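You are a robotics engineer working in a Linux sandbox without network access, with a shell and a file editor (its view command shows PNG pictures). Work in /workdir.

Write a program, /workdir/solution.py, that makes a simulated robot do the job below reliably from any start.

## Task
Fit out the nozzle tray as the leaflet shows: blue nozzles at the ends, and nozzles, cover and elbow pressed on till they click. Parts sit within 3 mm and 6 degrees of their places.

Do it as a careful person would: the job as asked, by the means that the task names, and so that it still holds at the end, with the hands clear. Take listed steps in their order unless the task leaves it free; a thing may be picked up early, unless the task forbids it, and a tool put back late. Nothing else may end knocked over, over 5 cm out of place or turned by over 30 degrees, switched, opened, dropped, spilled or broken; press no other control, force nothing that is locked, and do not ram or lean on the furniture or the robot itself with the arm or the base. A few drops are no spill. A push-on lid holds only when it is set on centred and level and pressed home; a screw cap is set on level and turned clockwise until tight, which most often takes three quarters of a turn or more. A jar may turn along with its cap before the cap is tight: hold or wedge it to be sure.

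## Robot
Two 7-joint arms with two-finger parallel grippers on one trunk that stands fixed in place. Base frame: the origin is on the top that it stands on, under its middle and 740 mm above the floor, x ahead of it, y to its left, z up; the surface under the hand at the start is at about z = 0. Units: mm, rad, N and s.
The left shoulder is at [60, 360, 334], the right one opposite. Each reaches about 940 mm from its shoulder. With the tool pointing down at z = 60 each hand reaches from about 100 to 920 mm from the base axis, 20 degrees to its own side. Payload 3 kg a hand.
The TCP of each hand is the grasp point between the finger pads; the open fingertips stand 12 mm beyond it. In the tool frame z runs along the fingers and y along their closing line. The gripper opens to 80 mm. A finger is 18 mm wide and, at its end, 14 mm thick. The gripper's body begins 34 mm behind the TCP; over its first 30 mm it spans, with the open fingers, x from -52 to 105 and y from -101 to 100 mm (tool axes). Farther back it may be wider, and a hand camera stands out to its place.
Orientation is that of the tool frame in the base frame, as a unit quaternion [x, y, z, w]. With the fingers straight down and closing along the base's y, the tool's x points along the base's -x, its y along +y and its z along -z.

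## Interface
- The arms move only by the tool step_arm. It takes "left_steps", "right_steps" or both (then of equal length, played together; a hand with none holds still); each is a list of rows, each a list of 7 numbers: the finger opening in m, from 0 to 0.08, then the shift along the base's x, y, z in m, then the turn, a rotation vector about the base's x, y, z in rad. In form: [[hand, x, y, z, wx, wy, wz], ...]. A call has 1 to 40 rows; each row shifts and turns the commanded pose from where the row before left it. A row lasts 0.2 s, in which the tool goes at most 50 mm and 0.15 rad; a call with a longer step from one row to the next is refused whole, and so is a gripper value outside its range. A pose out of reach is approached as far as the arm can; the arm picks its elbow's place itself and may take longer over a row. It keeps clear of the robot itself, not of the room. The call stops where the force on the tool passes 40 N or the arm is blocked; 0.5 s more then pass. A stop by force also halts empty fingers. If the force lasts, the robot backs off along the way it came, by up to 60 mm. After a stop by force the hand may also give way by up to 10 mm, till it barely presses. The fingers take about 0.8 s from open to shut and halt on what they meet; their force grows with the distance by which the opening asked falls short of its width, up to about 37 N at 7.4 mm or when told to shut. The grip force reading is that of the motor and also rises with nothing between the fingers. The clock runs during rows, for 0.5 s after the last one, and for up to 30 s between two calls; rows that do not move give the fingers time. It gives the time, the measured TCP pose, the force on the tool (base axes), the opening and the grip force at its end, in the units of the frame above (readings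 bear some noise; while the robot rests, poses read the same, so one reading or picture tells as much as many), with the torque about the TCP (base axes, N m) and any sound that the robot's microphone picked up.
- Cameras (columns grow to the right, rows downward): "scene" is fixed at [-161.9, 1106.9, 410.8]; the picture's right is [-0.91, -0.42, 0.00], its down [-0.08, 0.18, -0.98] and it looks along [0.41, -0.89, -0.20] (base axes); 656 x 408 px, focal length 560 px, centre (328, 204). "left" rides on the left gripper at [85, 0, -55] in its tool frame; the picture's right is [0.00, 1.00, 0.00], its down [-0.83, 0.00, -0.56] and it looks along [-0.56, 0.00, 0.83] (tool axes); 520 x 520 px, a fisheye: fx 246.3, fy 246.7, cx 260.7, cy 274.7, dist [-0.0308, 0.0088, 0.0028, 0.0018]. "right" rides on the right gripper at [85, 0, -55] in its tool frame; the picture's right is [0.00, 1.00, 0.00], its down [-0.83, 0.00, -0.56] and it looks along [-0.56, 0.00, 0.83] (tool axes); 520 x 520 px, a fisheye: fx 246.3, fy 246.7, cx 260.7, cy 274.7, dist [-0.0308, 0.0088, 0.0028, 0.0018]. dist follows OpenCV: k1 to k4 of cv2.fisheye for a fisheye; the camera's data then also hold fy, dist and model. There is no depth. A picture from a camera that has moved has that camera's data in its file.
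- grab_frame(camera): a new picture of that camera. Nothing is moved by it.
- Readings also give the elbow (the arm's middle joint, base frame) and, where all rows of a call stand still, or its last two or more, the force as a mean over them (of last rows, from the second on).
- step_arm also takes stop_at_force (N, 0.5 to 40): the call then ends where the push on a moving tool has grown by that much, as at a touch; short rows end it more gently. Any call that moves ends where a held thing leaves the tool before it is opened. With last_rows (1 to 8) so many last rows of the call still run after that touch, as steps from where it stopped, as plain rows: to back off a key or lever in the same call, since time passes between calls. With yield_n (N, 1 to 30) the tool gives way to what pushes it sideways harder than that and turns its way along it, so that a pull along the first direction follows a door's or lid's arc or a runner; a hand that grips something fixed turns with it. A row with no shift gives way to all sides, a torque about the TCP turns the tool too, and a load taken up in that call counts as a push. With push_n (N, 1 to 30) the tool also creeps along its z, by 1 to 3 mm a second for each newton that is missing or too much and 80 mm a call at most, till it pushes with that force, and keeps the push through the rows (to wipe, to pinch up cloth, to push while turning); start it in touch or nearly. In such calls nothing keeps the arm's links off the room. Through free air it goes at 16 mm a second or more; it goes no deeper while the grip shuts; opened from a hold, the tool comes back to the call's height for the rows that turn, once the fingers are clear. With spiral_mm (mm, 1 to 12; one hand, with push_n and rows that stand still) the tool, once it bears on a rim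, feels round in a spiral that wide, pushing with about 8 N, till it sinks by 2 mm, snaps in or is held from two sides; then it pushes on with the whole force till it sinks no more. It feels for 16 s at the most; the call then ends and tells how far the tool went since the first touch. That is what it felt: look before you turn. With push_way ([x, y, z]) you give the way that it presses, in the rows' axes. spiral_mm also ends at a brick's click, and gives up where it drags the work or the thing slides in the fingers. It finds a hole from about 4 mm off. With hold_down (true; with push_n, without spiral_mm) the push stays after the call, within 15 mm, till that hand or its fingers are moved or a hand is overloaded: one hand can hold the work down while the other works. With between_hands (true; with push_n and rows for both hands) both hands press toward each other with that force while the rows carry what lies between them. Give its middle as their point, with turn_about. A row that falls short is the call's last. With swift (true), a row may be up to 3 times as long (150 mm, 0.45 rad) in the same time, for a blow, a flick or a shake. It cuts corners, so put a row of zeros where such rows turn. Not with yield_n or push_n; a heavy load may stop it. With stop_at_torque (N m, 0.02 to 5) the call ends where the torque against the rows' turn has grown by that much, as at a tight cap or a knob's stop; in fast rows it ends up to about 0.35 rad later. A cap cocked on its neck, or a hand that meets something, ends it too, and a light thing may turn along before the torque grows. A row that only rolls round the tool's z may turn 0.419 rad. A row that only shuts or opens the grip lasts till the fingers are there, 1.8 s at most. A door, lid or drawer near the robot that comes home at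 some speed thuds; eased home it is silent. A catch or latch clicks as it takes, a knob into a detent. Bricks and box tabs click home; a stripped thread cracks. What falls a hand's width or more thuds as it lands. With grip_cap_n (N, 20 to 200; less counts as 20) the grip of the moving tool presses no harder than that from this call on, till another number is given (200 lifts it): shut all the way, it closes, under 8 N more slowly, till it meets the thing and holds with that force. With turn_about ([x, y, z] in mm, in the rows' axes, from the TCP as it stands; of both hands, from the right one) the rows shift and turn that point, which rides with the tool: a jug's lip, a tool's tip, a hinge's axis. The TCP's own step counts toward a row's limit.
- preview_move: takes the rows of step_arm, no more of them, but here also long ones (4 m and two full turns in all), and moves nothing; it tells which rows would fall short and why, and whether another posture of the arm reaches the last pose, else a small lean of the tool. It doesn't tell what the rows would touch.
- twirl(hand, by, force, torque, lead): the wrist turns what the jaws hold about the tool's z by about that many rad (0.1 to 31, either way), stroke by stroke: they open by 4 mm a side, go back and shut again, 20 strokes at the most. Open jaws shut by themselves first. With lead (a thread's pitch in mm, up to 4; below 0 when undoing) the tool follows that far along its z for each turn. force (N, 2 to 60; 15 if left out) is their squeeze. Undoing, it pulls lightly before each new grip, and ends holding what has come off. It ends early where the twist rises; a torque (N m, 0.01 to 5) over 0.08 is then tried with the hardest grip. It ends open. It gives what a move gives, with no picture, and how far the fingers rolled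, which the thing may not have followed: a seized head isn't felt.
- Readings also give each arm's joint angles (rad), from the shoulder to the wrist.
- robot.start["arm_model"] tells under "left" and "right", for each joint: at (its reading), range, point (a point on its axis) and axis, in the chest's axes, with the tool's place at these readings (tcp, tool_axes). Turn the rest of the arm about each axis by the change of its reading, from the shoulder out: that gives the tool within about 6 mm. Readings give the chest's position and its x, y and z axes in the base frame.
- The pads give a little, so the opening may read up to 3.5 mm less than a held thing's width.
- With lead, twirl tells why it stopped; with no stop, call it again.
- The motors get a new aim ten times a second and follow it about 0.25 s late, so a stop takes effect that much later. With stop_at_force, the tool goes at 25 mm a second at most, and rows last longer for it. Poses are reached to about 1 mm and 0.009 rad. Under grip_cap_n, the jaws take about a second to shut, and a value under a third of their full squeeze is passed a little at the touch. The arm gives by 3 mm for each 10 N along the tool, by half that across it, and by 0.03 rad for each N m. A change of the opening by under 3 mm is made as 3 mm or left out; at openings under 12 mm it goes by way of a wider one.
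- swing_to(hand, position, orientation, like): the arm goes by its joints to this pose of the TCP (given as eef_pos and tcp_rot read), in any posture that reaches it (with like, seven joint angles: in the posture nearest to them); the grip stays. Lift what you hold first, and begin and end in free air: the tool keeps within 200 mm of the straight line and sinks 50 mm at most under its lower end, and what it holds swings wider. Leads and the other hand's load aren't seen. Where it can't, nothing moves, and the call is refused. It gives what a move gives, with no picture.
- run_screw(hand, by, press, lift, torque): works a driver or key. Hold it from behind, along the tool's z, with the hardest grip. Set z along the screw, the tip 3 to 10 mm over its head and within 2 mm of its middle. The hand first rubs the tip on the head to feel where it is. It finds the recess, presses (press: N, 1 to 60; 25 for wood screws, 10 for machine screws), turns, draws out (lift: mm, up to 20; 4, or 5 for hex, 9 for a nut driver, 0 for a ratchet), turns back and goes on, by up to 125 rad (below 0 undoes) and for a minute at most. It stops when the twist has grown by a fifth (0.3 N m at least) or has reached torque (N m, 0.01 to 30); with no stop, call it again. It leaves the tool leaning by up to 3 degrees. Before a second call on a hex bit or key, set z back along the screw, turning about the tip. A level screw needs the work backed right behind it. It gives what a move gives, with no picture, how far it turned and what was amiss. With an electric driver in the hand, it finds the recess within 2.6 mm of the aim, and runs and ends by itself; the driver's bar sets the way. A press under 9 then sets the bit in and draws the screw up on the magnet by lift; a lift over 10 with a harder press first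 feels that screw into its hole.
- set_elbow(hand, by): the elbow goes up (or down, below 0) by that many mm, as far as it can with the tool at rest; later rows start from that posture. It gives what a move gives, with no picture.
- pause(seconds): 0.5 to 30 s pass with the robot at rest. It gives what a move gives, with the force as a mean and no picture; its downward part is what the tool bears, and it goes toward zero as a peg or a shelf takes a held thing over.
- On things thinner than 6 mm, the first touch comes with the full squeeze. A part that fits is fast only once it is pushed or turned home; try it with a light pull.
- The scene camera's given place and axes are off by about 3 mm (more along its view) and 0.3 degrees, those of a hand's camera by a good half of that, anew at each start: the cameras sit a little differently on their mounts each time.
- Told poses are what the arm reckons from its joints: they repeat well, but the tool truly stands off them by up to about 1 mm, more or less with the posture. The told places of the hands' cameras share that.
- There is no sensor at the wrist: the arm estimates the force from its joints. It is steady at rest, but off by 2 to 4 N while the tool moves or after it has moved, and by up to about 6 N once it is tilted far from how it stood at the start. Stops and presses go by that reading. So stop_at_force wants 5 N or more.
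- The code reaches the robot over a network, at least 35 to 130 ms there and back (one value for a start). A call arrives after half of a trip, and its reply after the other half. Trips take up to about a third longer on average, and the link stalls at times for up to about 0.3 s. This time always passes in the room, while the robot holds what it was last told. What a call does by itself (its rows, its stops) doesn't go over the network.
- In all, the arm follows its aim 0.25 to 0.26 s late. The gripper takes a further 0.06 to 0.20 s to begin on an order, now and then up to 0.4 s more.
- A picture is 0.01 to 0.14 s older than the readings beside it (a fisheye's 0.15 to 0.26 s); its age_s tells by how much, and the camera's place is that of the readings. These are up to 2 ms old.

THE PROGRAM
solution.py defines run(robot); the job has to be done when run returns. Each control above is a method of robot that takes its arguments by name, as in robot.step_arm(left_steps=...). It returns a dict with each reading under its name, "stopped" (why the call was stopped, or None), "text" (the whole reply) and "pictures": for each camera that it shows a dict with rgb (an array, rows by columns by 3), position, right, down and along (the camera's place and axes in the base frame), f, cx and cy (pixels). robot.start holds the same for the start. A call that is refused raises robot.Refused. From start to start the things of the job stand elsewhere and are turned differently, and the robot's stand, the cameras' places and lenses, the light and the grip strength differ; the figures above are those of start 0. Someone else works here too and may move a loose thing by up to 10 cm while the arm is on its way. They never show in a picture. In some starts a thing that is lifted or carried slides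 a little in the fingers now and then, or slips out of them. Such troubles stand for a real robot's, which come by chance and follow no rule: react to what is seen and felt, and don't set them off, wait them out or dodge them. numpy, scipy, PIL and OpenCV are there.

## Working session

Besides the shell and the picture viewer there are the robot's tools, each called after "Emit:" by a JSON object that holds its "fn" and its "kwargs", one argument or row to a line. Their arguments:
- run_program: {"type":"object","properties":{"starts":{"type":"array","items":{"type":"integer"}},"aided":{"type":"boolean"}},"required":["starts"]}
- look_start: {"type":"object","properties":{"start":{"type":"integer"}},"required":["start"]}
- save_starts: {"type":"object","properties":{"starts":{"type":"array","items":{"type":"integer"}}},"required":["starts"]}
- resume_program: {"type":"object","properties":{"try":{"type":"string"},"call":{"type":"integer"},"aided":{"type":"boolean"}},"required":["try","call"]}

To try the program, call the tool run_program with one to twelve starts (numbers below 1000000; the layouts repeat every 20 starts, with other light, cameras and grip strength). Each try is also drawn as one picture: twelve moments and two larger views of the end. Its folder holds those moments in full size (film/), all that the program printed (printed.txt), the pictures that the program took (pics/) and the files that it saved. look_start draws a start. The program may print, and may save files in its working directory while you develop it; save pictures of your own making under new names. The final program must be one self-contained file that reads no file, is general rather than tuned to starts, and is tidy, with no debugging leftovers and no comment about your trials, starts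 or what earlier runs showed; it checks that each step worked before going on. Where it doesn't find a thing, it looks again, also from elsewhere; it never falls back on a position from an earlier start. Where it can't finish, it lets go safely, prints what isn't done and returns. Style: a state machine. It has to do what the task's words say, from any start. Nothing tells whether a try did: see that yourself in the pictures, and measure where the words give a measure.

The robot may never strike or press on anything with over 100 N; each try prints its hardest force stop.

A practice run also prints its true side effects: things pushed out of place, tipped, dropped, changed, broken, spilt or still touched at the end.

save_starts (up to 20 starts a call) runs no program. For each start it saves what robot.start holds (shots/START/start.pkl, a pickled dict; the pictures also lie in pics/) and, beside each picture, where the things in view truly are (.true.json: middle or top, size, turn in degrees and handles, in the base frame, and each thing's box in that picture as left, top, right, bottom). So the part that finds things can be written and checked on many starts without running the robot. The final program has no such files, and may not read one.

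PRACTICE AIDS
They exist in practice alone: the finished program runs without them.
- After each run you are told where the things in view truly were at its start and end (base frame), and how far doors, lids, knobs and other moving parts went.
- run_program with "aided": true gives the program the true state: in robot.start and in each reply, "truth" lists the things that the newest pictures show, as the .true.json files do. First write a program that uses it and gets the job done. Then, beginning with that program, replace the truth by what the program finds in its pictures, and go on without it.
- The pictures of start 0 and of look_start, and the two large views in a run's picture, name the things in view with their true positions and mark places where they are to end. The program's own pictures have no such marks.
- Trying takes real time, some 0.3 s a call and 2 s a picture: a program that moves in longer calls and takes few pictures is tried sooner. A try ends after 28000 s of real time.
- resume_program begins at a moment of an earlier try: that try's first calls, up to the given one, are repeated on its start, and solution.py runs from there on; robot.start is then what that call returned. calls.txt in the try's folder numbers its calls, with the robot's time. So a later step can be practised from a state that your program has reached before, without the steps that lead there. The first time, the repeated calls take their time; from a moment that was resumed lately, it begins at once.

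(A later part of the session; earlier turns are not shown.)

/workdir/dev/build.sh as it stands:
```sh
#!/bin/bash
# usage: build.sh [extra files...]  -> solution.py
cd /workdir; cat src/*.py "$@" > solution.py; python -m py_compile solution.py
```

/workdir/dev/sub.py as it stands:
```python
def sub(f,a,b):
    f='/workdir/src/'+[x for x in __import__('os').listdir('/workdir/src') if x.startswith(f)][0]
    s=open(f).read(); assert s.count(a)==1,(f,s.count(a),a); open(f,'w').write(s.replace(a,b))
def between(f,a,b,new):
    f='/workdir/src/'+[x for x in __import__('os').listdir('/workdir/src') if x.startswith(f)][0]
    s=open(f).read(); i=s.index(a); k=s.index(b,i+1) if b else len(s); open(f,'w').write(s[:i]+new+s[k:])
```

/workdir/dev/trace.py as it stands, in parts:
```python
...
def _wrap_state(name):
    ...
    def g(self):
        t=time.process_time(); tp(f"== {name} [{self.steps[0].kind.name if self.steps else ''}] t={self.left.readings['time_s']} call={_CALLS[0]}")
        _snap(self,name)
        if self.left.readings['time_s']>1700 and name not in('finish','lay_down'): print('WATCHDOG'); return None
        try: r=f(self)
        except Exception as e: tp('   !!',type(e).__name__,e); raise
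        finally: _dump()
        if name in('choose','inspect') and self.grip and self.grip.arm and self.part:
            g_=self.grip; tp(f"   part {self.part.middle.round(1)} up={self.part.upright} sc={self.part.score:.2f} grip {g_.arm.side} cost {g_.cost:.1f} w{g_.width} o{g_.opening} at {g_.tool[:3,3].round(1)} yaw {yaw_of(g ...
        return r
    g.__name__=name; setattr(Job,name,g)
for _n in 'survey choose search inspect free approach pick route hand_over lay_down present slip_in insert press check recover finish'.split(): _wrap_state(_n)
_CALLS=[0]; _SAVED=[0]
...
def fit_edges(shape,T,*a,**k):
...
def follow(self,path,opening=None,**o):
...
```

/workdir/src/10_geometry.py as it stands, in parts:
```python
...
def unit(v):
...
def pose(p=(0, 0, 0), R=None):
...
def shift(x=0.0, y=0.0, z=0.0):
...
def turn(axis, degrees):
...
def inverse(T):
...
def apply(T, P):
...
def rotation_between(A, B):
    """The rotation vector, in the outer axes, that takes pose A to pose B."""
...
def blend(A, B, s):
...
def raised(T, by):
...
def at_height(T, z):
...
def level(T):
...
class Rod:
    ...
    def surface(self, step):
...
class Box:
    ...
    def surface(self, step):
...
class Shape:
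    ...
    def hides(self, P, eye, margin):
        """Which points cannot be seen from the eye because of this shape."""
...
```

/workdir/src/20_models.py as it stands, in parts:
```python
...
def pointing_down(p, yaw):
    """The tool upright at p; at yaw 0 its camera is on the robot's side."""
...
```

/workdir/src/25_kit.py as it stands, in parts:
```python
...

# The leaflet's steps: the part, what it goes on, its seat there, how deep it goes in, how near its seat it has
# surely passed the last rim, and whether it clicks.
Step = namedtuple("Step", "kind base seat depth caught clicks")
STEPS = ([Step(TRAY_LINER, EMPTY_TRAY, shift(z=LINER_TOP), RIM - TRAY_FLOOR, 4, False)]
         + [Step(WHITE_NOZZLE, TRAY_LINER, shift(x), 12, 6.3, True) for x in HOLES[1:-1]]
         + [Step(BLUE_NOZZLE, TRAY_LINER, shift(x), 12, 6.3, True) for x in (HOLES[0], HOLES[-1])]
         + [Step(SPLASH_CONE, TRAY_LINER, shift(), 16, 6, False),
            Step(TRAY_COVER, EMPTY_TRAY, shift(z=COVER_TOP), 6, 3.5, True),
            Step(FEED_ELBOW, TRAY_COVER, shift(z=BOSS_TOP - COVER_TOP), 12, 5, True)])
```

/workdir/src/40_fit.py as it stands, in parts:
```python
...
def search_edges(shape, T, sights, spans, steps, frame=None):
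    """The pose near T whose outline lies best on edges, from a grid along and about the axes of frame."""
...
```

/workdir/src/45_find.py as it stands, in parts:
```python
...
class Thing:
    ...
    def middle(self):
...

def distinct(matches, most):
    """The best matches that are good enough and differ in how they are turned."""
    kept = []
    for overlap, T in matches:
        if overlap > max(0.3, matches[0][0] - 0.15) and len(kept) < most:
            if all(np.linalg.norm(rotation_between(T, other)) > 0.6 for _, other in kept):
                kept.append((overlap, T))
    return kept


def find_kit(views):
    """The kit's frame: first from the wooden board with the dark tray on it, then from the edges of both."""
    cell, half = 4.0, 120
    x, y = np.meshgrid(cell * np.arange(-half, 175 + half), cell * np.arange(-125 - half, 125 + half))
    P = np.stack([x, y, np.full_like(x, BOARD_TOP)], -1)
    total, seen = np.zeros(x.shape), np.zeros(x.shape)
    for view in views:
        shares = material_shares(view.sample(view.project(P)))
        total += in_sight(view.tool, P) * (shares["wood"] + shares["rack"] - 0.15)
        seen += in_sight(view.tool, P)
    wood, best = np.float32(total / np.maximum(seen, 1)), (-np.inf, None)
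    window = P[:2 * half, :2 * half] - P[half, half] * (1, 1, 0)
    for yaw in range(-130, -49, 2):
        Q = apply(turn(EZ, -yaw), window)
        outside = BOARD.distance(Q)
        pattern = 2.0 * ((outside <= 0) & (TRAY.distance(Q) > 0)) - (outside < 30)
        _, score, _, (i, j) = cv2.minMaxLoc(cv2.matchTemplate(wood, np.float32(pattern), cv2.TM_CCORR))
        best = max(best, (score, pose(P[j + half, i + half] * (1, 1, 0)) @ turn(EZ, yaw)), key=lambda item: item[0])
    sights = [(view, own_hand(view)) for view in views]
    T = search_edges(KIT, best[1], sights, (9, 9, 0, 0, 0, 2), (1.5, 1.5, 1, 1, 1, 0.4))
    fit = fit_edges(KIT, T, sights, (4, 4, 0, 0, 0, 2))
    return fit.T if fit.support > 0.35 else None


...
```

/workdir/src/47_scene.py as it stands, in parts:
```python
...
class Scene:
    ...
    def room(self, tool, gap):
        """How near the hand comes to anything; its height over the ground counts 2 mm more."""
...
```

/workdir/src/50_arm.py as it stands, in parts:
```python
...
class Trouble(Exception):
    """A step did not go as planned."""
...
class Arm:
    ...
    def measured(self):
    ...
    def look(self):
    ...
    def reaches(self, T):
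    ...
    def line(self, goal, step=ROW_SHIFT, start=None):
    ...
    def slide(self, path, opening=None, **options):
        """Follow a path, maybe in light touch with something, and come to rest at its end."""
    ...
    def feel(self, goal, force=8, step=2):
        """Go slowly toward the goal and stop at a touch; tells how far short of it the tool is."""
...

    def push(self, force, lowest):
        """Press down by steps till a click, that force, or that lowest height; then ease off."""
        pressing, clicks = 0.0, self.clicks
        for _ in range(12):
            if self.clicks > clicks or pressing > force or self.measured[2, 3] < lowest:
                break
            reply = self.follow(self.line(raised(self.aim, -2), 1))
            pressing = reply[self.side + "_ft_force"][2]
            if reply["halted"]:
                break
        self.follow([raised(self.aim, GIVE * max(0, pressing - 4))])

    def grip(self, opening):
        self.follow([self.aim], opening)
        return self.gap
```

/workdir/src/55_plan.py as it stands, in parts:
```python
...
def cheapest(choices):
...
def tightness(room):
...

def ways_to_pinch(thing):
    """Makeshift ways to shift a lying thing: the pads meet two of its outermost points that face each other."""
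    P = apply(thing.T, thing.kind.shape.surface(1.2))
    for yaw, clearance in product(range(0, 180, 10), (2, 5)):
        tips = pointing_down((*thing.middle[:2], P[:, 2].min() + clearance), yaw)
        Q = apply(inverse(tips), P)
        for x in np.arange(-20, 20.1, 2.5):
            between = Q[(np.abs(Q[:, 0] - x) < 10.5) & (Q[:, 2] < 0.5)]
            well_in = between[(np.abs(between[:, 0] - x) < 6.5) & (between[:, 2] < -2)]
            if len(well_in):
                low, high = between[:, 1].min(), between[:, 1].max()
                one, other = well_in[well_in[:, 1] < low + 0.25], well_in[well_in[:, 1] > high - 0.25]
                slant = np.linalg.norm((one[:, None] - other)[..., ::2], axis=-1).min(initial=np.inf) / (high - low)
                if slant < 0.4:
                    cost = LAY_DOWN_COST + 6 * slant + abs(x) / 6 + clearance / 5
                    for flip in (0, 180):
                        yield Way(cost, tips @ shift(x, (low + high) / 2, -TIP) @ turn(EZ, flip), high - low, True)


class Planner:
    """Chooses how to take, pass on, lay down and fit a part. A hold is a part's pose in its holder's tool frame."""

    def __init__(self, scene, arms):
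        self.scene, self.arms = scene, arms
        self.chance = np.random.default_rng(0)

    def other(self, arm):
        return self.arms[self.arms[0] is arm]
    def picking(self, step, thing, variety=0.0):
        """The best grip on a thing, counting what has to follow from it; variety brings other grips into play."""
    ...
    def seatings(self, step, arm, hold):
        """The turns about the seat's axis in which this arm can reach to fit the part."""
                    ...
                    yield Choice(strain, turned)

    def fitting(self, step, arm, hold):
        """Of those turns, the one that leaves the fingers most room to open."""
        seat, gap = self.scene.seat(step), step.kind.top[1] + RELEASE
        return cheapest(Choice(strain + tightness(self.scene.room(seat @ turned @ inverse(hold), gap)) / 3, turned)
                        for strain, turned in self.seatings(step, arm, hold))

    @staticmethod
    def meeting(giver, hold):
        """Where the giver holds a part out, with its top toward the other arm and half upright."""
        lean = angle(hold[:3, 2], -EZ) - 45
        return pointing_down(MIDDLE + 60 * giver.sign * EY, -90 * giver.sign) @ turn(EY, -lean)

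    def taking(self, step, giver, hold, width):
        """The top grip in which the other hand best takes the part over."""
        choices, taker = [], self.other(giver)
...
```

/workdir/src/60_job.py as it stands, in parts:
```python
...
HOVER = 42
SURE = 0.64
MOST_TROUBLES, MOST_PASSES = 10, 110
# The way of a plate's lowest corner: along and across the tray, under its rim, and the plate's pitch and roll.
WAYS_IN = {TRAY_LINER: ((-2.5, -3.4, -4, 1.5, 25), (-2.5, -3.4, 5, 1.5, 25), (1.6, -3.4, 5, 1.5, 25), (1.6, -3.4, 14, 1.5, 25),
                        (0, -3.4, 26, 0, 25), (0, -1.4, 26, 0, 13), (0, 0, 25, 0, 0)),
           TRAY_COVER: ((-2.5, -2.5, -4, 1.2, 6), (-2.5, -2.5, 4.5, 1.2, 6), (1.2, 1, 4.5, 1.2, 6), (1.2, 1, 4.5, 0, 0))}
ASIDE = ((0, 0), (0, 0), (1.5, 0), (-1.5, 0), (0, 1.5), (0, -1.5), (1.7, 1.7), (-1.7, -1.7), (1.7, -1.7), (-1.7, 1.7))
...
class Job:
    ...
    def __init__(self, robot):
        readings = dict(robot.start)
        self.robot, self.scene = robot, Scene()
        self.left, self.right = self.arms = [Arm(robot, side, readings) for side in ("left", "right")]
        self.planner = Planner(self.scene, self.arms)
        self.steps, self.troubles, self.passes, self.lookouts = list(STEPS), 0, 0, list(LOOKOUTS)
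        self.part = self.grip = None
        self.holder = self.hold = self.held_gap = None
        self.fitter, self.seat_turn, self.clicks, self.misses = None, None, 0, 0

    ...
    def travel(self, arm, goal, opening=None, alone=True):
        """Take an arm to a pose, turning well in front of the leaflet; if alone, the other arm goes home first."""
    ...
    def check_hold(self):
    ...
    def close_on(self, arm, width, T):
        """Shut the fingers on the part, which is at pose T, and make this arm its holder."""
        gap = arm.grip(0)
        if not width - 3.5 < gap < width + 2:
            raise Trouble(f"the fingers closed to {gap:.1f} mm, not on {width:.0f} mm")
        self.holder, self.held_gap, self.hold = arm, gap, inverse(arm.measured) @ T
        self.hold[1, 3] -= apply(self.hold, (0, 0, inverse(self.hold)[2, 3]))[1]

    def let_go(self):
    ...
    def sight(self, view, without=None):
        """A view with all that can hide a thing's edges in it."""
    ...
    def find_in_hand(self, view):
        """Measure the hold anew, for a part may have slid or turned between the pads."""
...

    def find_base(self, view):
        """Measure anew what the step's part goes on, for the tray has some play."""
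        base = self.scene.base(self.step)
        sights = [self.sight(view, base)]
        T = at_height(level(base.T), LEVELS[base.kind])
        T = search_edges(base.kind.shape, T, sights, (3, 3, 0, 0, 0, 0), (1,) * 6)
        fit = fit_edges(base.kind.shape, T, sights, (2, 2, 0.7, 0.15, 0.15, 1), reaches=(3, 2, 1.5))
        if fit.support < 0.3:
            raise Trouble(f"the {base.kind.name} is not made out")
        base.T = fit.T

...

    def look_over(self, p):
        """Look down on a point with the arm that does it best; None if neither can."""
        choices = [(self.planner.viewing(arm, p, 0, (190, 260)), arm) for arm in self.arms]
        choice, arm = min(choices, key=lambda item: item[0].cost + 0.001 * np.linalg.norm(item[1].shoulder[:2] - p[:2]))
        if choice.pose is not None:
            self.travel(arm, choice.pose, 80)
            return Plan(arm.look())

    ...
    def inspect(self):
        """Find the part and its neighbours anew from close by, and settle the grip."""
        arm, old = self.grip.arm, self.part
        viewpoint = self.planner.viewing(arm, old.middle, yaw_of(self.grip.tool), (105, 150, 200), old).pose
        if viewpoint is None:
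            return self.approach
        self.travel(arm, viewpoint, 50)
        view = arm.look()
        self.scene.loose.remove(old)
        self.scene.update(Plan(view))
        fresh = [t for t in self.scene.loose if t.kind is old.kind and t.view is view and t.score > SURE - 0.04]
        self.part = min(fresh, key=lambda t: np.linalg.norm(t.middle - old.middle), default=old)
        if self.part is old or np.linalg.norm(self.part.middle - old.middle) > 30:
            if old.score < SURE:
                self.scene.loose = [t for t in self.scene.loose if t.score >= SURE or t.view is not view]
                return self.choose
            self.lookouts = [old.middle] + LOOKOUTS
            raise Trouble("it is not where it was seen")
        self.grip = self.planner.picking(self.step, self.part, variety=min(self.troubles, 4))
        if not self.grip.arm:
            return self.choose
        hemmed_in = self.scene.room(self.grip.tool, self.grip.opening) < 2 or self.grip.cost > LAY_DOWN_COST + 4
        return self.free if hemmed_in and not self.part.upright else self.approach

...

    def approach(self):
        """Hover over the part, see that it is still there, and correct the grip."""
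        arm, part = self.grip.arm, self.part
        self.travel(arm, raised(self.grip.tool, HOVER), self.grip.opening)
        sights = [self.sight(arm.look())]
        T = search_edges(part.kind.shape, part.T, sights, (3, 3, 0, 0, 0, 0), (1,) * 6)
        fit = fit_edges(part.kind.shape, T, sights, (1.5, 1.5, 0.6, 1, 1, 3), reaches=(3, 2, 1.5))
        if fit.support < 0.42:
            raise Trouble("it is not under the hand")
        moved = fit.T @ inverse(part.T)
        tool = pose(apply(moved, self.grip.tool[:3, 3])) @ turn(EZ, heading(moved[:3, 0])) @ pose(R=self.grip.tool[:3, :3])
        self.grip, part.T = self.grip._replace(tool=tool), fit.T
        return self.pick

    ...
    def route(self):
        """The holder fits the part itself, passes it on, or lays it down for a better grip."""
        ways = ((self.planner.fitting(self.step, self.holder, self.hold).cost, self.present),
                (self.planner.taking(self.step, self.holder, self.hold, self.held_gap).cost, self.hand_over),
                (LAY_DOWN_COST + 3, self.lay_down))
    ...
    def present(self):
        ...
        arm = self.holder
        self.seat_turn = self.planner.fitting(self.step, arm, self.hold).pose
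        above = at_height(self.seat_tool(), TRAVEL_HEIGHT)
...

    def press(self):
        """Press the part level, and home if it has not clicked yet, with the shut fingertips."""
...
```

```bash
cd /workdir/dev; cat > /tmp/ed.py <<'E'
from sub import *
# pinches with lean
between('55_','def ways_to_pinch','class Planner','''def ways_to_pinch(thing):
    """Makeshift ways to shift a lying thing: the pads meet two of its outermost points that face each other."""
    P = apply(thing.T, thing.kind.shape.surface(1.2))
    for yaw, lean, clearance, x in product(range(0, 180, 10), (0, 15, -15), (2, 5), np.arange(-20, 20.1, 2.5)):
        spot = (*thing.middle[:2], P[:, 2].min() + clearance + abs(lean) / 6)
        tips = pointing_down(spot, yaw) @ shift(x) @ turn(EY, lean)
        Q = apply(inverse(tips), P)
        between = Q[(np.abs(Q[:, 0]) < 10.5) & (Q[:, 2] < 0.5)]
        well_in = between[(np.abs(between[:, 0]) < 6.5) & (between[:, 2] < -2)]
        if len(well_in):
            low, high = between[:, 1].min(), between[:, 1].max()
            one, other = well_in[well_in[:, 1] < low + 0.25], well_in[well_in[:, 1] > high - 0.25]
            slant = np.linalg.norm((one[:, None] - other)[..., ::2], axis=-1).min(initial=np.inf) / (high - low + 0.1)
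            if slant < 0.4:
                cost = LAY_DOWN_COST + 6 * slant + abs(x) / 6 + clearance / 5 + abs(lean) / 8
                for flip in (0, 180):
                    yield Way(cost, tips @ shift(0, (low + high) / 2, -TIP) @ turn(EZ, flip), high - low, True)


''')
between('55_','    def fitting','    @staticmethod','''    def fitting(self, step, arm, hold):
        """Of those turns, the one that leaves the fingers most room to open and the camera a sight of the seat."""
        seat, choices = self.scene.seat(step), []
        for cost, turned in self.seatings(step, arm, hold):
            tool = seat @ turned @ inverse(hold)
            spot, eye = apply(inverse(self.scene.kit), [seat[:3, 3], raised(tool @ MOUNT, 12)[:3, 3]])
            cost += tightness(self.scene.room(tool, step.kind.top[1] + RELEASE)) / 3
            choices.append(Choice(cost + 0.4 * TRAY.hides(spot[None] + EZ, eye, 0)[0], turned))
        return cheapest(choices)

''')
# upright hypothesis
between('45_','def distinct','def find_kit','''def distinct(matches, most):
    """The best matches that are good enough and differ in how they are turned; the best upright one is among them."""
    kept = []
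    for overlap, T in matches:
        if overlap > max(0.3, matches[0][0] - 0.15):
            first_upright = T[2, 2] > 0.5 and all(other[2, 2] < 0.5 for _, other in kept)
            new = all(np.linalg.norm(rotation_between(T, other)) > 0.6 for _, other in kept)
            if first_upright or new and len(kept) < most:
                kept.append((overlap, T))
    return kept


''')
between('50_','    def push','    def grip','''    def push(self, force, lowest, wring=0.0, skid=np.inf):
        """Press down by steps, wringing to and fro by some degrees, then ease off.

        It ends at a click, at that force, at that lowest height, or where the tool skids so far without sinking.
        """
        pressing, clicks, start = 0.0, self.clicks, self.measured
        for _ in range(16):
            moved = (self.measured - start)[:3, 3]
            skidded = np.hypot(*moved[:2]) + moved[2] > skid
            if self.clicks > clicks or pressing > force or self.measured[2, 3] < lowest or skidded:
                break
            reply = self.follow([raised(self.aim, -0.5 * i) @ turn(EZ, wring * way)
                                 for i, way in enumerate((1, 0, -1, 0), 1)])
            pressing = reply[self.side + "_ft_force"][2]
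            if reply["halted"]:
                break
        self.follow([raised(self.aim, GIVE * max(0, pressing - 4))])

''')
between('60_','    def find_base','    def look_over','''    def find_seat(self, views):
        """Measure the seat anew, for the tray has some play. The first view is the one from higher up."""
        step, base = self.step, self.scene.base(self.step)
        sights = [self.sight(view, base) for view in views]
        T = at_height(level(base.T), LEVELS[base.kind])
        T = search_edges(base.kind.shape, T, sights[:1], (4, 4, 0, 0, 0, 0), (1,) * 6)
        fit = fit_edges(base.kind.shape, T, sights, (2, 2, 0.7, 0.15, 0.15, 1), reaches=(3, 2, 1.5))
        if fit.support < 0.3:
            raise Trouble(f"the {base.kind.name} is not made out")
        base.T = T = fit.T
        if step.kind.shape is NOZZLE:
            # The stem ends in the tray's own hole, over which the liner has play again.
            sights = [self.sight(view, self.scene.tray) for view in views]
            tray = fit_edges(TRAY, raised(T, -LINER_TOP), sights, (0.8, 0.8, 0.4, 0.1, 0.1, 0.3), reaches=(2, 1.5, 1.5))
            T = blend(T, at_height(tray.T, T[2, 3]), 0.6)
        self.seat = T @ step.seat

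    def seat_tool(self):
        """The holder's pose when the part is in its seat."""
        return self.seat @ self.seat_turn @ inverse(self.hold)

''')
sub('60_','self.fitter, self.seat_turn, self.clicks, self.misses = None, None, 0, 0','self.fitter, self.seat, self.seat_turn, self.clicks, self.misses = None, None, None, 0, 0')
sub('60_','''        if not width - 3.5 < gap < width + 2:''','''        if not (0.45 * width if self.grip.makeshift else width - 3.5) < gap < width + 2:''')
between('60_','        hemmed_in = ','    def approach','''        return self.make_room if self.grip.room < CRAMPED else self.approach

    # ---- states: taking

    def make_room(self):
        """Turn first to a neighbour that lies in the fingers' way, if that one is easier to take away."""
        near = [t for t in self.scene.loose
                if t is not self.part and not t.upright and np.linalg.norm(t.middle - self.part.middle) < 45]
        for thing in near:
            grip = self.planner.picking(self.step, thing)
            if grip.room > self.grip.room + 1:
                self.grip, self.part = grip._replace(makeshift=True), thing
        return self.approach

''')
sub('60_','SURE = 0.64\n','SURE = 0.64\nCRAMPED = 1.5\n')
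sub('60_','''        ways = ((self.planner.fitting(''','''        if self.grip.makeshift:
            return self.lay_down
        ways = ((self.planner.fitting(''')
between('60_','        self.seat_turn = self.planner','    def press','''        self.seat, self.seat_turn = self.scene.seat(self.step), self.planner.fitting(self.step, arm, self.hold).pose
        above = at_height(self.seat_tool(), TRAVEL_HEIGHT)
        aside = pose(-35 * unit(above[:3, 0] * (1, 1, 0))) @ above
        self.travel(arm, aside if arm.reaches(aside) else above)
        views = []
        for last in (False, True):
            self.check_hold()
            views.append(arm.look())
            self.find_in_hand(views[-1])
            self.find_seat(views)
            if not last:
                goal = raised(self.seat_tool(), self.step.depth + 8)
                over = at_height(goal, arm.aim[2, 3])
                arm.go(arm.line(over) + arm.line(goal, 10, over))
        return self.slip_in if self.part.kind.plate else self.insert

    def slip_in(self):
        """Dip a far corner of a plate into the tray, slide it up to the end wall, and lower the rest after it."""
        arm, corner = self.holder, np.array([146, 27, self.part.kind.points[:, 2].min()])
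        far = turn(EZ, 0 if self.seat[:3, 1] @ self.scene.kit[:3, 1] > 0 else 180)
        path, start = [], arm.aim
        for along, aside, sunk, pitch, roll in WAYS_IN[self.part.kind]:
            tilted = pose(corner) @ turn(EY, pitch) @ turn(EX, -roll) @ pose(-corner)
            move = far @ shift(along, aside, self.step.depth - sunk) @ tilted @ far
            goal = self.seat @ move @ inverse(self.seat) @ self.seat_tool()
            path += arm.line(goal, 2, start) + [goal]
            start = goal
        arm.slide(path, stop_at_force=15)
        return self.insert

    def insert(self):
        """Lower the part into its seat and push it home; after a landing on the rim, the next try is a little aside."""
        arm, step, tool = self.holder, self.step, self.seat_tool()
        if not step.kind.plate:
            tool = tool @ shift(*ASIDE[self.misses % len(ASIDE)])
            arm.move(raised(tool, step.depth + 4))
        self.fitter, self.clicks = arm, arm.clicks
        short = arm.feel(raised(tool, -1), step=1.5) - 1
        if step.wring and short > 1 or step.clicks and not self.clicked and short < step.caught + 3:
            arm.push(23, tool[2, 3] + (-3 if step.clicks else 0.5), step.wring, skid=1.4)
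            if not self.clicked:
                self.find_in_hand(arm.look())
        self.check_hold()
        off = (inverse(self.seat) @ arm.measured @ self.hold)[:3, 3]
        if not self.clicked and (off[2] > step.caught or np.hypot(*off[:2]) > 4):
            self.misses += 1
            raise Trouble(f"it has landed {off[2]:.0f} mm above its seat and {np.hypot(*off[:2]):.0f} mm beside it")
        self.part.T = self.seat @ self.seat_turn
        self.let_go()
        arm.move(raised(arm.aim, 24), step=6)
        return self.press if step.clicks else self.check

''')
between('25_','# The leaflet\'s steps',None,'''# The leaflet's steps: the part, what it goes on, its seat there, how deep it goes in, how near its seat it has
# surely passed the last rim, whether it clicks, and by how many degrees it is wrung to keep it from jamming.
Step = namedtuple("Step", "kind base seat depth caught clicks wring")
STEPS = ([Step(TRAY_LINER, EMPTY_TRAY, shift(z=LINER_TOP), RIM - TRAY_FLOOR, 4, False, 0)]
         + [Step(WHITE_NOZZLE, TRAY_LINER, shift(x), 12, 6.3, True, 0) for x in HOLES[1:-1]]
         + [Step(BLUE_NOZZLE, TRAY_LINER, shift(x), 12, 6.3, True, 0) for x in (HOLES[0], HOLES[-1])]
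         + [Step(SPLASH_CONE, TRAY_LINER, shift(), 16, 13.5, False, 7.5),
            Step(TRAY_COVER, EMPTY_TRAY, shift(z=COVER_TOP), 6, 3.5, True, 0),
            Step(FEED_ELBOW, TRAY_COVER, shift(z=BOSS_TOP - COVER_TOP), 12, 5, True, 0)])
''')
E
PYTHONPATH=. python /tmp/ed.py; sed -i "s/inspect free approach/inspect make_room approach/" trace.py; sed -i 's/ cost {g_.cost:.1f} w{g_.width} o{g_.opening}/ cost {g_.cost:.1f}{" M"*g_.makeshift} w{g_.width:.1f} o{g_.opening:.0f}/' trace.py; sed -i "s/{\" M\"\*g_.makeshift}/{' M'*g_.makeshift}/; s/if name in('choose','inspect')/if name in('choose','inspect','make_room')/" trace.py; cd ..; dev/build.sh dev/trace.py; cd dev; python tplan.py 57 58 | cut -c1-150; grep -n "inverse(self.seat_turn)" ../src/60_job.py
```

```text
start 57
    white [381.  -7.  20.] ax 85 r c5.1 w8.0 o15 z4.7 yaw 85 lean 0 room 2.8 fit inf take 1.0 7.0s 
  M white [372.  42.  20.] ax -77 r c7.8 w32.3 o44 z2.0 yaw 170 lean 0 room 3.6 fit inf take inf 0.9s lay 1.0 [400.  50.  20.] 0.3s
  M blue  [383. 183.  20.] ax -82 r c7.6 w32.3 o44 z1.7 yaw 30 lean 0 room 3.7 fit inf take inf 1.0s lay 0.3 [400.  30.  20.] 0.2s
  M elbow [ 326. -403.   21.] ax 80 l c9.5 w39.7 o52 z3.9 yaw -80 lean 15 room 3.9 fit inf take inf 0.7s lay 0.4 [400.  30.  21.] 0.3s
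start 58
  M white [360. 235.  20.] ax -44 r c7.8 w32.3 o44 z1.8 yaw 70 lean 0 room 3.8 fit inf take inf 2.3s lay 0.3 [400.  30.  20.] 0.3s
  M white [311. 100.  20.] ax -178 r c8.5 w16.4 o28 z1.4 yaw -180 lean 0 room 3.4 fit inf take inf 1.6s lay 0.5 [420.  30.  20.] 0.2s
  M elbow [ 335. -379.   21.] ax -63 l c9.9 w43.6 o56 z3.4 yaw -90 lean 15 room 3.5 fit inf take 5.2 1.6s lay 0.5 [420.  30.  21.] 0.3s
389:        self.part.T = level((fit.T if seen else seat) @ inverse(self.seat_turn))
```

```bash
cd /workdir; ls; ls src dev; wc -l src/*; cat src/60_job.py
```

```text
__pycache__
dev
lay.py
pics
runs
shots
solution.py
src
start0
v
dev:
base.py
build.sh
cls.py
col.py
collect.py
db.py
dims.py
dims2.py
e0.py
e1.py
kin.py
lib.py
maps.py
only_ce.py
only_survey.py
resume.sh
sheet.py
show.py
sub.py
t1.py
t10.py
t11.py
t12.py
t13.py
t2.py
t20.py
t21.py
t3.py
t4.py
t5.py
t6.py
t7.py
t8.py
t9.py
tcal.py
tcal2.py
telbow.py
tfind.py
tik.py
tik2.py
tkit.py
top.py
tplan.py
tplate.py
tr.sh
trace.py
views.py
vis.py
wrist.py
z1.py
z2.py
zoom.py

src:
10_geometry.py
20_models.py
25_kit.py
30_camera.py
40_fit.py
45_find.py
47_scene.py
50_arm.py
55_plan.py
60_job.py
  241 src/10_geometry.py
   43 src/20_models.py
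   90 src/25_kit.py
   51 src/30_camera.py
  132 src/40_fit.py
  192 src/45_find.py
  109 src/47_scene.py
  224 src/50_arm.py
  165 src/55_plan.py
  430 src/60_job.py
 1677 total

# ---------------------------------------------------------------- the job

HOVER = 42
SURE = 0.64
CRAMPED = 1.5
MOST_TROUBLES, MOST_PASSES = 10, 110
# The way of a plate's lowest corner: along and across the tray, under its rim, and the plate's pitch and roll.
WAYS_IN = {TRAY_LINER: ((-2.5, -3.4, -4, 1.5, 25), (-2.5, -3.4, 5, 1.5, 25), (1.6, -3.4, 5, 1.5, 25), (1.6, -3.4, 14, 1.5, 25),
                        (0, -3.4, 26, 0, 25), (0, -1.4, 26, 0, 13), (0, 0, 25, 0, 0)),
           TRAY_COVER: ((-2.5, -2.5, -4, 1.2, 6), (-2.5, -2.5, 4.5, 1.2, 6), (1.2, 1, 4.5, 1.2, 6), (1.2, 1, 4.5, 0, 0))}
ASIDE = ((0, 0), (0, 0), (1.5, 0), (-1.5, 0), (0, 1.5), (0, -1.5), (1.7, 1.7), (-1.7, -1.7), (1.7, -1.7), (-1.7, 1.7))
ELBOW_OUT = [-0.6, 0.8, 1.2, 2.6, 0.1, -0.1]
LOOKOUTS = [(320, 0), (320, 250), (320, -250), (320, 480), (320, -480), (460, 130), (460, -130), (460, 400),
            (460, -400), (140, 0), (160, 220), (160, -220), (160, 560), (160, -560), (360, 680), (360, -680)]


class Job:
    """A state machine: each state is a method that does its work, checks it, and returns the next state."""

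    def __init__(self, robot):
        readings = dict(robot.start)
        self.robot, self.scene = robot, Scene()
        self.left, self.right = self.arms = [Arm(robot, side, readings) for side in ("left", "right")]
        self.planner = Planner(self.scene, self.arms)
        self.steps, self.troubles, self.passes, self.lookouts = list(STEPS), 0, 0, list(LOOKOUTS)
        self.part = self.grip = None
        self.holder = self.hold = self.held_gap = None
        self.fitter, self.seat, self.seat_turn, self.clicks, self.misses = None, None, None, 0, 0

    def run(self):
        state = self.survey
        while state and self.troubles < MOST_TROUBLES and self.passes < MOST_PASSES:
            self.passes += 1
            try:
                state = state()
            except (Trouble, self.robot.Refused) as trouble:
                print(f"{self.step.kind.name}: {trouble}")
                self.troubles += 1
                state = self.recover
        self.finish()

    # ---- helpers

    @property
    def step(self):
        return self.steps[0]

    @property
    def clicked(self):
        return self.fitter.clicks > self.clicks

    def travel(self, arm, goal, opening=None, alone=True):
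        """Take an arm to a pose, turning well in front of the leaflet; if alone, the other arm goes home first."""
        if alone:
            self.send_home(self.planner.other(arm))
            if arm.askew and arm is not self.holder:
                self.straighten(arm)
        limit = np.inf
        if self.scene.leaflet is not None:
            foot = min(apply(self.scene.leaflet, (x, 0, 0))[0] for x in (-LEAFLET_WIDTH / 2, LEAFLET_WIDTH / 2))
            limit = foot - (115 if arm is self.holder and self.part.kind.plate else 55)
        arm.travel(goal, opening, limit)

    def straighten(self, arm):
        """Take an arm up into the open, and there back into the plain posture."""
        high = at_height(upright(arm.aim), 270)
        self.travel(arm, shift(min(0, 380 - high[0, 3])) @ high, alone=False)
        arm.swing(arm.aim)

    def send_home(self, arm):
        if arm.askew and not arm.at_home:
            self.straighten(arm)
        if not arm.at_home:
            self.travel(arm, arm.home, alone=False)
        if arm.askew:
            arm.swing(arm.home)

    def holding(self):
        return self.holder is not None and abs(self.holder.gap - self.held_gap) < 0.45 * self.held_gap

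    def check_hold(self):
        if not self.holding():
            raise Trouble("it has slipped out of the fingers")

    def close_on(self, arm, width, T):
        """Shut the fingers on the part, which is at pose T, and make this arm its holder."""
        gap = arm.grip(0)
        if not (0.45 * width if self.grip.makeshift else width - 3.5) < gap < width + 2:
            raise Trouble(f"the fingers closed to {gap:.1f} mm, not on {width:.0f} mm")
        self.holder, self.held_gap, self.hold = arm, gap, inverse(arm.measured) @ T
        self.hold[1, 3] -= apply(self.hold, (0, 0, inverse(self.hold)[2, 3]))[1]

    def let_go(self):
        arm, self.holder = self.holder, None
        arm.grip(arm.gap + RELEASE + 0.7)
        return arm

    def sight(self, view, without=None):
        """A view with all that can hide a thing's edges in it."""
        held = [(self.part.kind.shape, view.tool @ self.hold)] if self.holder and without is not self.part else []
        return view, self.scene.blockers(without) + own_hand(view) + held

    def find_in_hand(self, view):
        """Measure the hold anew, for a part may have slid or turned between the pads."""
        kind, sights = self.part.kind, [self.sight(view, self.part)]
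        pads, T = view.tool @ shift(z=TIP / 2), view.tool @ self.hold
        fits = []
        for slid in (False, True):
            if slid:
                T = search_edges(kind.shape, T, sights, (2, 0, 7, 0, 18, 0), (1, 1, 1, 1, 3, 1), pads)
            if len(kind.turns) < 3:
                T = search_edges(kind.shape, T, sights, (0, 0, 0, 0, 0, 15), (1,) * 5 + (0.3 if kind.plate else 2,), T)
            sigma = (1.5, 0.4, 1.5, 0.7, 3, 4) if slid or kind.plate else (0.15, 0.4, 0.3, 0.5, 0.3, 4)
            fits.append(fit_edges(kind.shape, T, sights, sigma, pads))
        fit = fits[fits[1].support > fits[0].support + 0.15]
        if fit.support < 0.35:
            raise Trouble("it is not made out in the hand")
        self.hold = inverse(view.tool) @ fit.T

    def find_seat(self, views):
        """Measure the seat anew, for the tray has some play. The first view is the one from higher up."""
        step, base = self.step, self.scene.base(self.step)
        sights = [self.sight(view, base) for view in views]
        T = at_height(level(base.T), LEVELS[base.kind])
        T = search_edges(base.kind.shape, T, sights[:1], (4, 4, 0, 0, 0, 0), (1,) * 6)
        fit = fit_edges(base.kind.shape, T, sights, (2, 2, 0.7, 0.15, 0.15, 1), reaches=(3, 2, 1.5))
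        if fit.support < 0.3:
            raise Trouble(f"the {base.kind.name} is not made out")
        base.T = T = fit.T
        if step.kind.shape is NOZZLE:
            # The stem ends in the tray's own hole, over which the liner has play again.
            sights = [self.sight(view, self.scene.tray) for view in views]
            tray = fit_edges(TRAY, raised(T, -LINER_TOP), sights, (0.8, 0.8, 0.4, 0.1, 0.1, 0.3), reaches=(2, 1.5, 1.5))
            T = blend(T, at_height(tray.T, T[2, 3]), 0.6)
        self.seat = T @ step.seat

    def seat_tool(self):
        """The holder's pose when the part is in its seat."""
        return self.seat @ self.seat_turn @ inverse(self.hold)

    def look_over(self, p):
        """Look down on a point with the arm that does it best; None if neither can."""
        choices = [(self.planner.viewing(arm, p, 0, (190, 260)), arm) for arm in self.arms]
        choice, arm = min(choices, key=lambda item: item[0].cost + 0.001 * np.linalg.norm(item[1].shoulder[:2] - p[:2]))
        if choice.pose is not None:
            self.travel(arm, choice.pose, 80)
            return Plan(arm.look())

    # ---- states: finding

    def survey(self):
        plans = []
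        for arm, y in ((self.right, -190), (self.right, -420), (self.left, 40), (self.left, 270)):
            self.travel(arm, pointing_down((370, y, 230), 0), 80)
            plans.append(Plan(arm.look()))
        self.scene.set_up([plan.view for plan in plans])
        while self.scene.kit is None and self.lookouts:
            plans += filter(None, [self.look_over(self.lookouts.pop(0))])
            self.scene.set_up([plan.view for plan in plans])
        if self.scene.kit is None:
            print("The tray is nowhere to be seen.")
            return None
        for plan in plans:
            self.scene.update(plan)
        return self.choose

    def choose(self):
        """Decide on the part for the next step, and on the arm that takes it."""
        if not self.steps:
            return None
        things = [t for t in self.scene.loose if t.kind is self.step.kind]
        choices = [(self.planner.picking(self.step, t), t) for t in things]
        choices = [(grip, t) for grip, t in choices if grip.arm]
        if not choices:
            return self.search
        self.grip, self.part = min(choices, key=lambda item: (item[1].score < SURE, item[0].cost))
        return self.inspect

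    def search(self):
        if not self.lookouts:
            print(f"No {self.step.kind.name} is to be seen within reach.")
            return None
        plan = self.look_over(self.lookouts.pop(0))
        if plan:
            self.scene.update(plan)
        return self.choose

    def inspect(self):
        """Find the part and its neighbours anew from close by, and settle the grip."""
        arm, old = self.grip.arm, self.part
        viewpoint = self.planner.viewing(arm, old.middle, yaw_of(self.grip.tool), (105, 150, 200), old).pose
        if viewpoint is None:
            return self.approach
        self.travel(arm, viewpoint, 50)
        view = arm.look()
        self.scene.loose.remove(old)
        self.scene.update(Plan(view))
        fresh = [t for t in self.scene.loose if t.kind is old.kind and t.view is view and t.score > SURE - 0.04]
        self.part = min(fresh, key=lambda t: np.linalg.norm(t.middle - old.middle), default=old)
        if self.part is old or np.linalg.norm(self.part.middle - old.middle) > 30:
            if old.score < SURE:
                self.scene.loose = [t for t in self.scene.loose if t.score >= SURE or t.view is not view]
                return self.choose
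            self.lookouts = [old.middle] + LOOKOUTS
            raise Trouble("it is not where it was seen")
        self.grip = self.planner.picking(self.step, self.part, variety=min(self.troubles, 4))
        if not self.grip.arm:
            return self.choose
        return self.make_room if self.grip.room < CRAMPED else self.approach

    # ---- states: taking

    def make_room(self):
        """Turn first to a neighbour that lies in the fingers' way, if that one is easier to take away."""
        near = [t for t in self.scene.loose
                if t is not self.part and not t.upright and np.linalg.norm(t.middle - self.part.middle) < 45]
        for thing in near:
            grip = self.planner.picking(self.step, thing)
            if grip.room > self.grip.room + 1:
                self.grip, self.part = grip._replace(makeshift=True), thing
        return self.approach

    def approach(self):
        """Hover over the part, see that it is still there, and correct the grip."""
        arm, part = self.grip.arm, self.part
        self.travel(arm, raised(self.grip.tool, HOVER), self.grip.opening)
        sights = [self.sight(arm.look())]
        T = search_edges(part.kind.shape, part.T, sights, (3, 3, 0, 0, 0, 0), (1,) * 6)
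        fit = fit_edges(part.kind.shape, T, sights, (1.5, 1.5, 0.6, 1, 1, 3), reaches=(3, 2, 1.5))
        if fit.support < 0.42:
            raise Trouble("it is not under the hand")
        moved = fit.T @ inverse(part.T)
        tool = pose(apply(moved, self.grip.tool[:3, 3])) @ turn(EZ, heading(moved[:3, 0])) @ pose(R=self.grip.tool[:3, :3])
        self.grip, part.T = self.grip._replace(tool=tool), fit.T
        return self.pick

    def pick(self):
        arm, tool = self.grip.arm, self.grip.tool
        arm.move(raised(tool, HOVER - 8))
        short = arm.feel(tool, step=3)
        if short > 3:
            raise Trouble(f"the fingers met something {short:.0f} mm early")
        if short:
            arm.slide([raised(arm.aim, 1.5)])
        self.close_on(arm, self.grip.width, self.part.T)
        self.scene.loose.remove(self.part)
        arm.move(raised(arm.aim, 30), step=10)
        self.check_hold()
        return self.route

    def route(self):
        """The holder fits the part itself, passes it on, or lays it down for a better grip."""
        if self.grip.makeshift:
            return self.lay_down
        ways = ((self.planner.fitting(self.step, self.holder, self.hold).cost, self.present),
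                (self.planner.taking(self.step, self.holder, self.hold, self.held_gap).cost, self.hand_over),
                (LAY_DOWN_COST + 3, self.lay_down))
        return min(ways, key=lambda way: way[0])[1]

    def hand_over(self):
        giver, kind = self.holder, self.part.kind
        taker = self.planner.other(giver)
        meeting = self.planner.meeting(giver, self.hold)
        grip = self.planner.taking(self.step, giver, self.hold, self.held_gap).pose
        self.travel(giver, upright(meeting))
        giver.move(meeting)
        self.check_hold()
        T = giver.measured @ self.hold
        ready = T @ grip @ shift(z=-100)
        taker.swing(raised(ready, 120), ELBOW_OUT + [-2.8 if abs(yaw_of(ready)) > 90 else 0.35])
        taker.go(taker.line(ready) + taker.line(T @ grip @ shift(z=-32), 30, ready), kind.top[1] + 16)
        view = taker.look()
        sights = [(view, own_hand(view) + [(hand_shape(giver.gap), meeting)])]
        T = search_edges(kind.shape, T, sights, (6, 2, 5, 0, 15, 0), (1.5, 1, 1.25, 1, 5, 1), meeting)
        fit = fit_edges(kind.shape, T, sights, (2, 1.5, 2, 6, 3, 1.5), meeting)
        self.check_hold()
        if fit.support < 0.35:
            raise Trouble("it is not made out in the other hand")
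        taker.move(fit.T @ grip @ shift(z=-20))
        if taker.feel(fit.T @ grip, step=3) > 2:
            raise Trouble("the taking hand met something early")
        self.close_on(taker, kind.top[1], fit.T)
        giver.grip(giver.gap + 12)
        giver.move(giver.aim @ shift(z=-80), step=20)
        self.send_home(giver)
        taker.move(upright(taker.aim))
        self.straighten(taker)
        self.check_hold()
        return self.route

    def lay_down(self):
        arm = self.holder
        T = self.planner.laying(self.part.kind, arm, self.hold, self.part.T).pose
        if T is None:
            raise Trouble("there is no free place for it")
        tool = T @ inverse(self.hold)
        self.travel(arm, raised(tool, 15))
        self.check_hold()
        arm.feel(raised(tool, -1))
        self.let_go()
        arm.move(raised(arm.aim, 30), step=10)
        self.scene.loose.append(Thing(self.part.kind, T, self.part.view))
        self.troubles += 1
        return self.choose

    # ---- states: fitting

    def present(self):
        """Bring the part over its seat, measuring both on the way down."""
        arm = self.holder
        self.seat, self.seat_turn = self.scene.seat(self.step), self.planner.fitting(self.step, arm, self.hold).pose
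        above = at_height(self.seat_tool(), TRAVEL_HEIGHT)
        aside = pose(-35 * unit(above[:3, 0] * (1, 1, 0))) @ above
        self.travel(arm, aside if arm.reaches(aside) else above)
        views = []
        for last in (False, True):
            self.check_hold()
            views.append(arm.look())
            self.find_in_hand(views[-1])
            self.find_seat(views)
            if not last:
                goal = raised(self.seat_tool(), self.step.depth + 8)
                over = at_height(goal, arm.aim[2, 3])
                arm.go(arm.line(over) + arm.line(goal, 10, over))
        return self.slip_in if self.part.kind.plate else self.insert

    def slip_in(self):
        """Dip a far corner of a plate into the tray, slide it up to the end wall, and lower the rest after it."""
        arm, corner = self.holder, np.array([146, 27, self.part.kind.points[:, 2].min()])
        far = turn(EZ, 0 if self.seat[:3, 1] @ self.scene.kit[:3, 1] > 0 else 180)
        path, start = [], arm.aim
        for along, aside, sunk, pitch, roll in WAYS_IN[self.part.kind]:
            tilted = pose(corner) @ turn(EY, pitch) @ turn(EX, -roll) @ pose(-corner)
            move = far @ shift(along, aside, self.step.depth - sunk) @ tilted @ far
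            goal = self.seat @ move @ inverse(self.seat) @ self.seat_tool()
            path += arm.line(goal, 2, start) + [goal]
            start = goal
        arm.slide(path, stop_at_force=15)
        return self.insert

    def insert(self):
        """Lower the part into its seat and push it home; after a landing on the rim, the next try is a little aside."""
        arm, step, tool = self.holder, self.step, self.seat_tool()
        if not step.kind.plate:
            tool = tool @ shift(*ASIDE[self.misses % len(ASIDE)])
            arm.move(raised(tool, step.depth + 4))
        self.fitter, self.clicks = arm, arm.clicks
        short = arm.feel(raised(tool, -1), step=1.5) - 1
        if step.wring and short > 1 or step.clicks and not self.clicked and short < step.caught + 3:
            arm.push(23, tool[2, 3] + (-3 if step.clicks else 0.5), step.wring, skid=1.4)
            if not self.clicked:
                self.find_in_hand(arm.look())
        self.check_hold()
        off = (inverse(self.seat) @ arm.measured @ self.hold)[:3, 3]
        if not self.clicked and (off[2] > step.caught or np.hypot(*off[:2]) > 4):
            self.misses += 1
            raise Trouble(f"it has landed {off[2]:.0f} mm above its seat and {np.hypot(*off[:2]):.0f} mm beside it")
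        self.part.T = self.seat @ self.seat_turn
        self.let_go()
        arm.move(raised(arm.aim, 24), step=6)
        return self.press if step.clicks else self.check

    def press(self):
        """Press the part level, and home if it has not clicked yet, with the shut fingertips."""
        arm = self.fitter
        top = apply(self.part.T, (0, 0, self.part.kind.points[:, 2].max()))
        tool = pointing_down(top + TIP * EZ, yaw_of(arm.aim))
        arm.move(raised(tool, 14), 0)
        arm.feel(raised(tool, -3), step=1.5)
        if not self.clicked:
            arm.push(32, tool[2, 3] - 3)
        arm.push(14, tool[2, 3] - 3)
        arm.move(raised(tool, 14))
        return self.check

    def check(self):
        """See that the part sits in its seat."""
        arm, step, seat = self.fitter, self.step, self.part.T
        arm.move(at_height(upright(arm.aim), max(100, seat[2, 3] + 60)), 50)
        sights = [self.sight(arm.look(), self.part)]
        T = search_edges(step.kind.shape, seat, sights, (2, 2, 0, 0, 0, 0), (1,) * 6)
        fit = fit_edges(step.kind.shape, T, sights, (1.5, 1.5, 1, 1, 1, 5), reaches=(3, 2, 1.5))
        seen = fit.support > 0.4 and rows_between(seat, fit.T, 4) < 1
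        if not seen and not self.clicked:
            raise Trouble("it does not sit in its seat")
        if step.clicks and not (seen and self.clicked):
            print(f"The {step.kind.name} was not both heard to click and seen in its seat.")
        self.part.T = level((fit.T if seen else seat) @ inverse(self.seat_turn))
        self.scene.fitted.append(self.part)
        self.steps.pop(0)
        self.troubles, self.passes, self.misses, self.lookouts, self.part = 0, 0, 0, list(LOOKOUTS), None
        return self.choose

    # ---- states: troubles and the end

    def recover(self):
        """Get the hands into free air, then go on with what is still held or look for the part again."""
        if self.holder and not self.holding():
            self.lookouts, self.holder = [self.holder.aim[:3, 3]] + LOOKOUTS, None
        for arm in self.arms:
            if arm is not self.holder and not arm.at_home:
                arm.grip(max(arm.opening, arm.gap + RELEASE))
                arm.move(arm.aim @ shift(z=-45), step=10)
        if self.scene.kit is None:
            return self.survey
        if self.holder:
            self.holder.move(raised(self.holder.aim, 30), step=10)
            return self.route
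        return self.choose

    def finish(self):
        """Set down what is still held, take the hands clear, and tell how far the job got."""
        for action in (self.set_down, lambda: self.send_home(self.left), lambda: self.send_home(self.right)):
            try:
                action()
            except (Trouble, self.robot.Refused) as trouble:
                print(f"At the end: {trouble}")
        left = ", ".join(step.kind.name for step in self.steps)
        print(f"Not done: {left}" if left else "The tray is fitted out.")

    def set_down(self):
        if self.holding():
            self.holder.move(raised(self.holder.aim, 30), step=10)
            self.part.T = self.holder.aim @ self.hold
            self.lay_down()


def run(robot):
    Job(robot).run()
```

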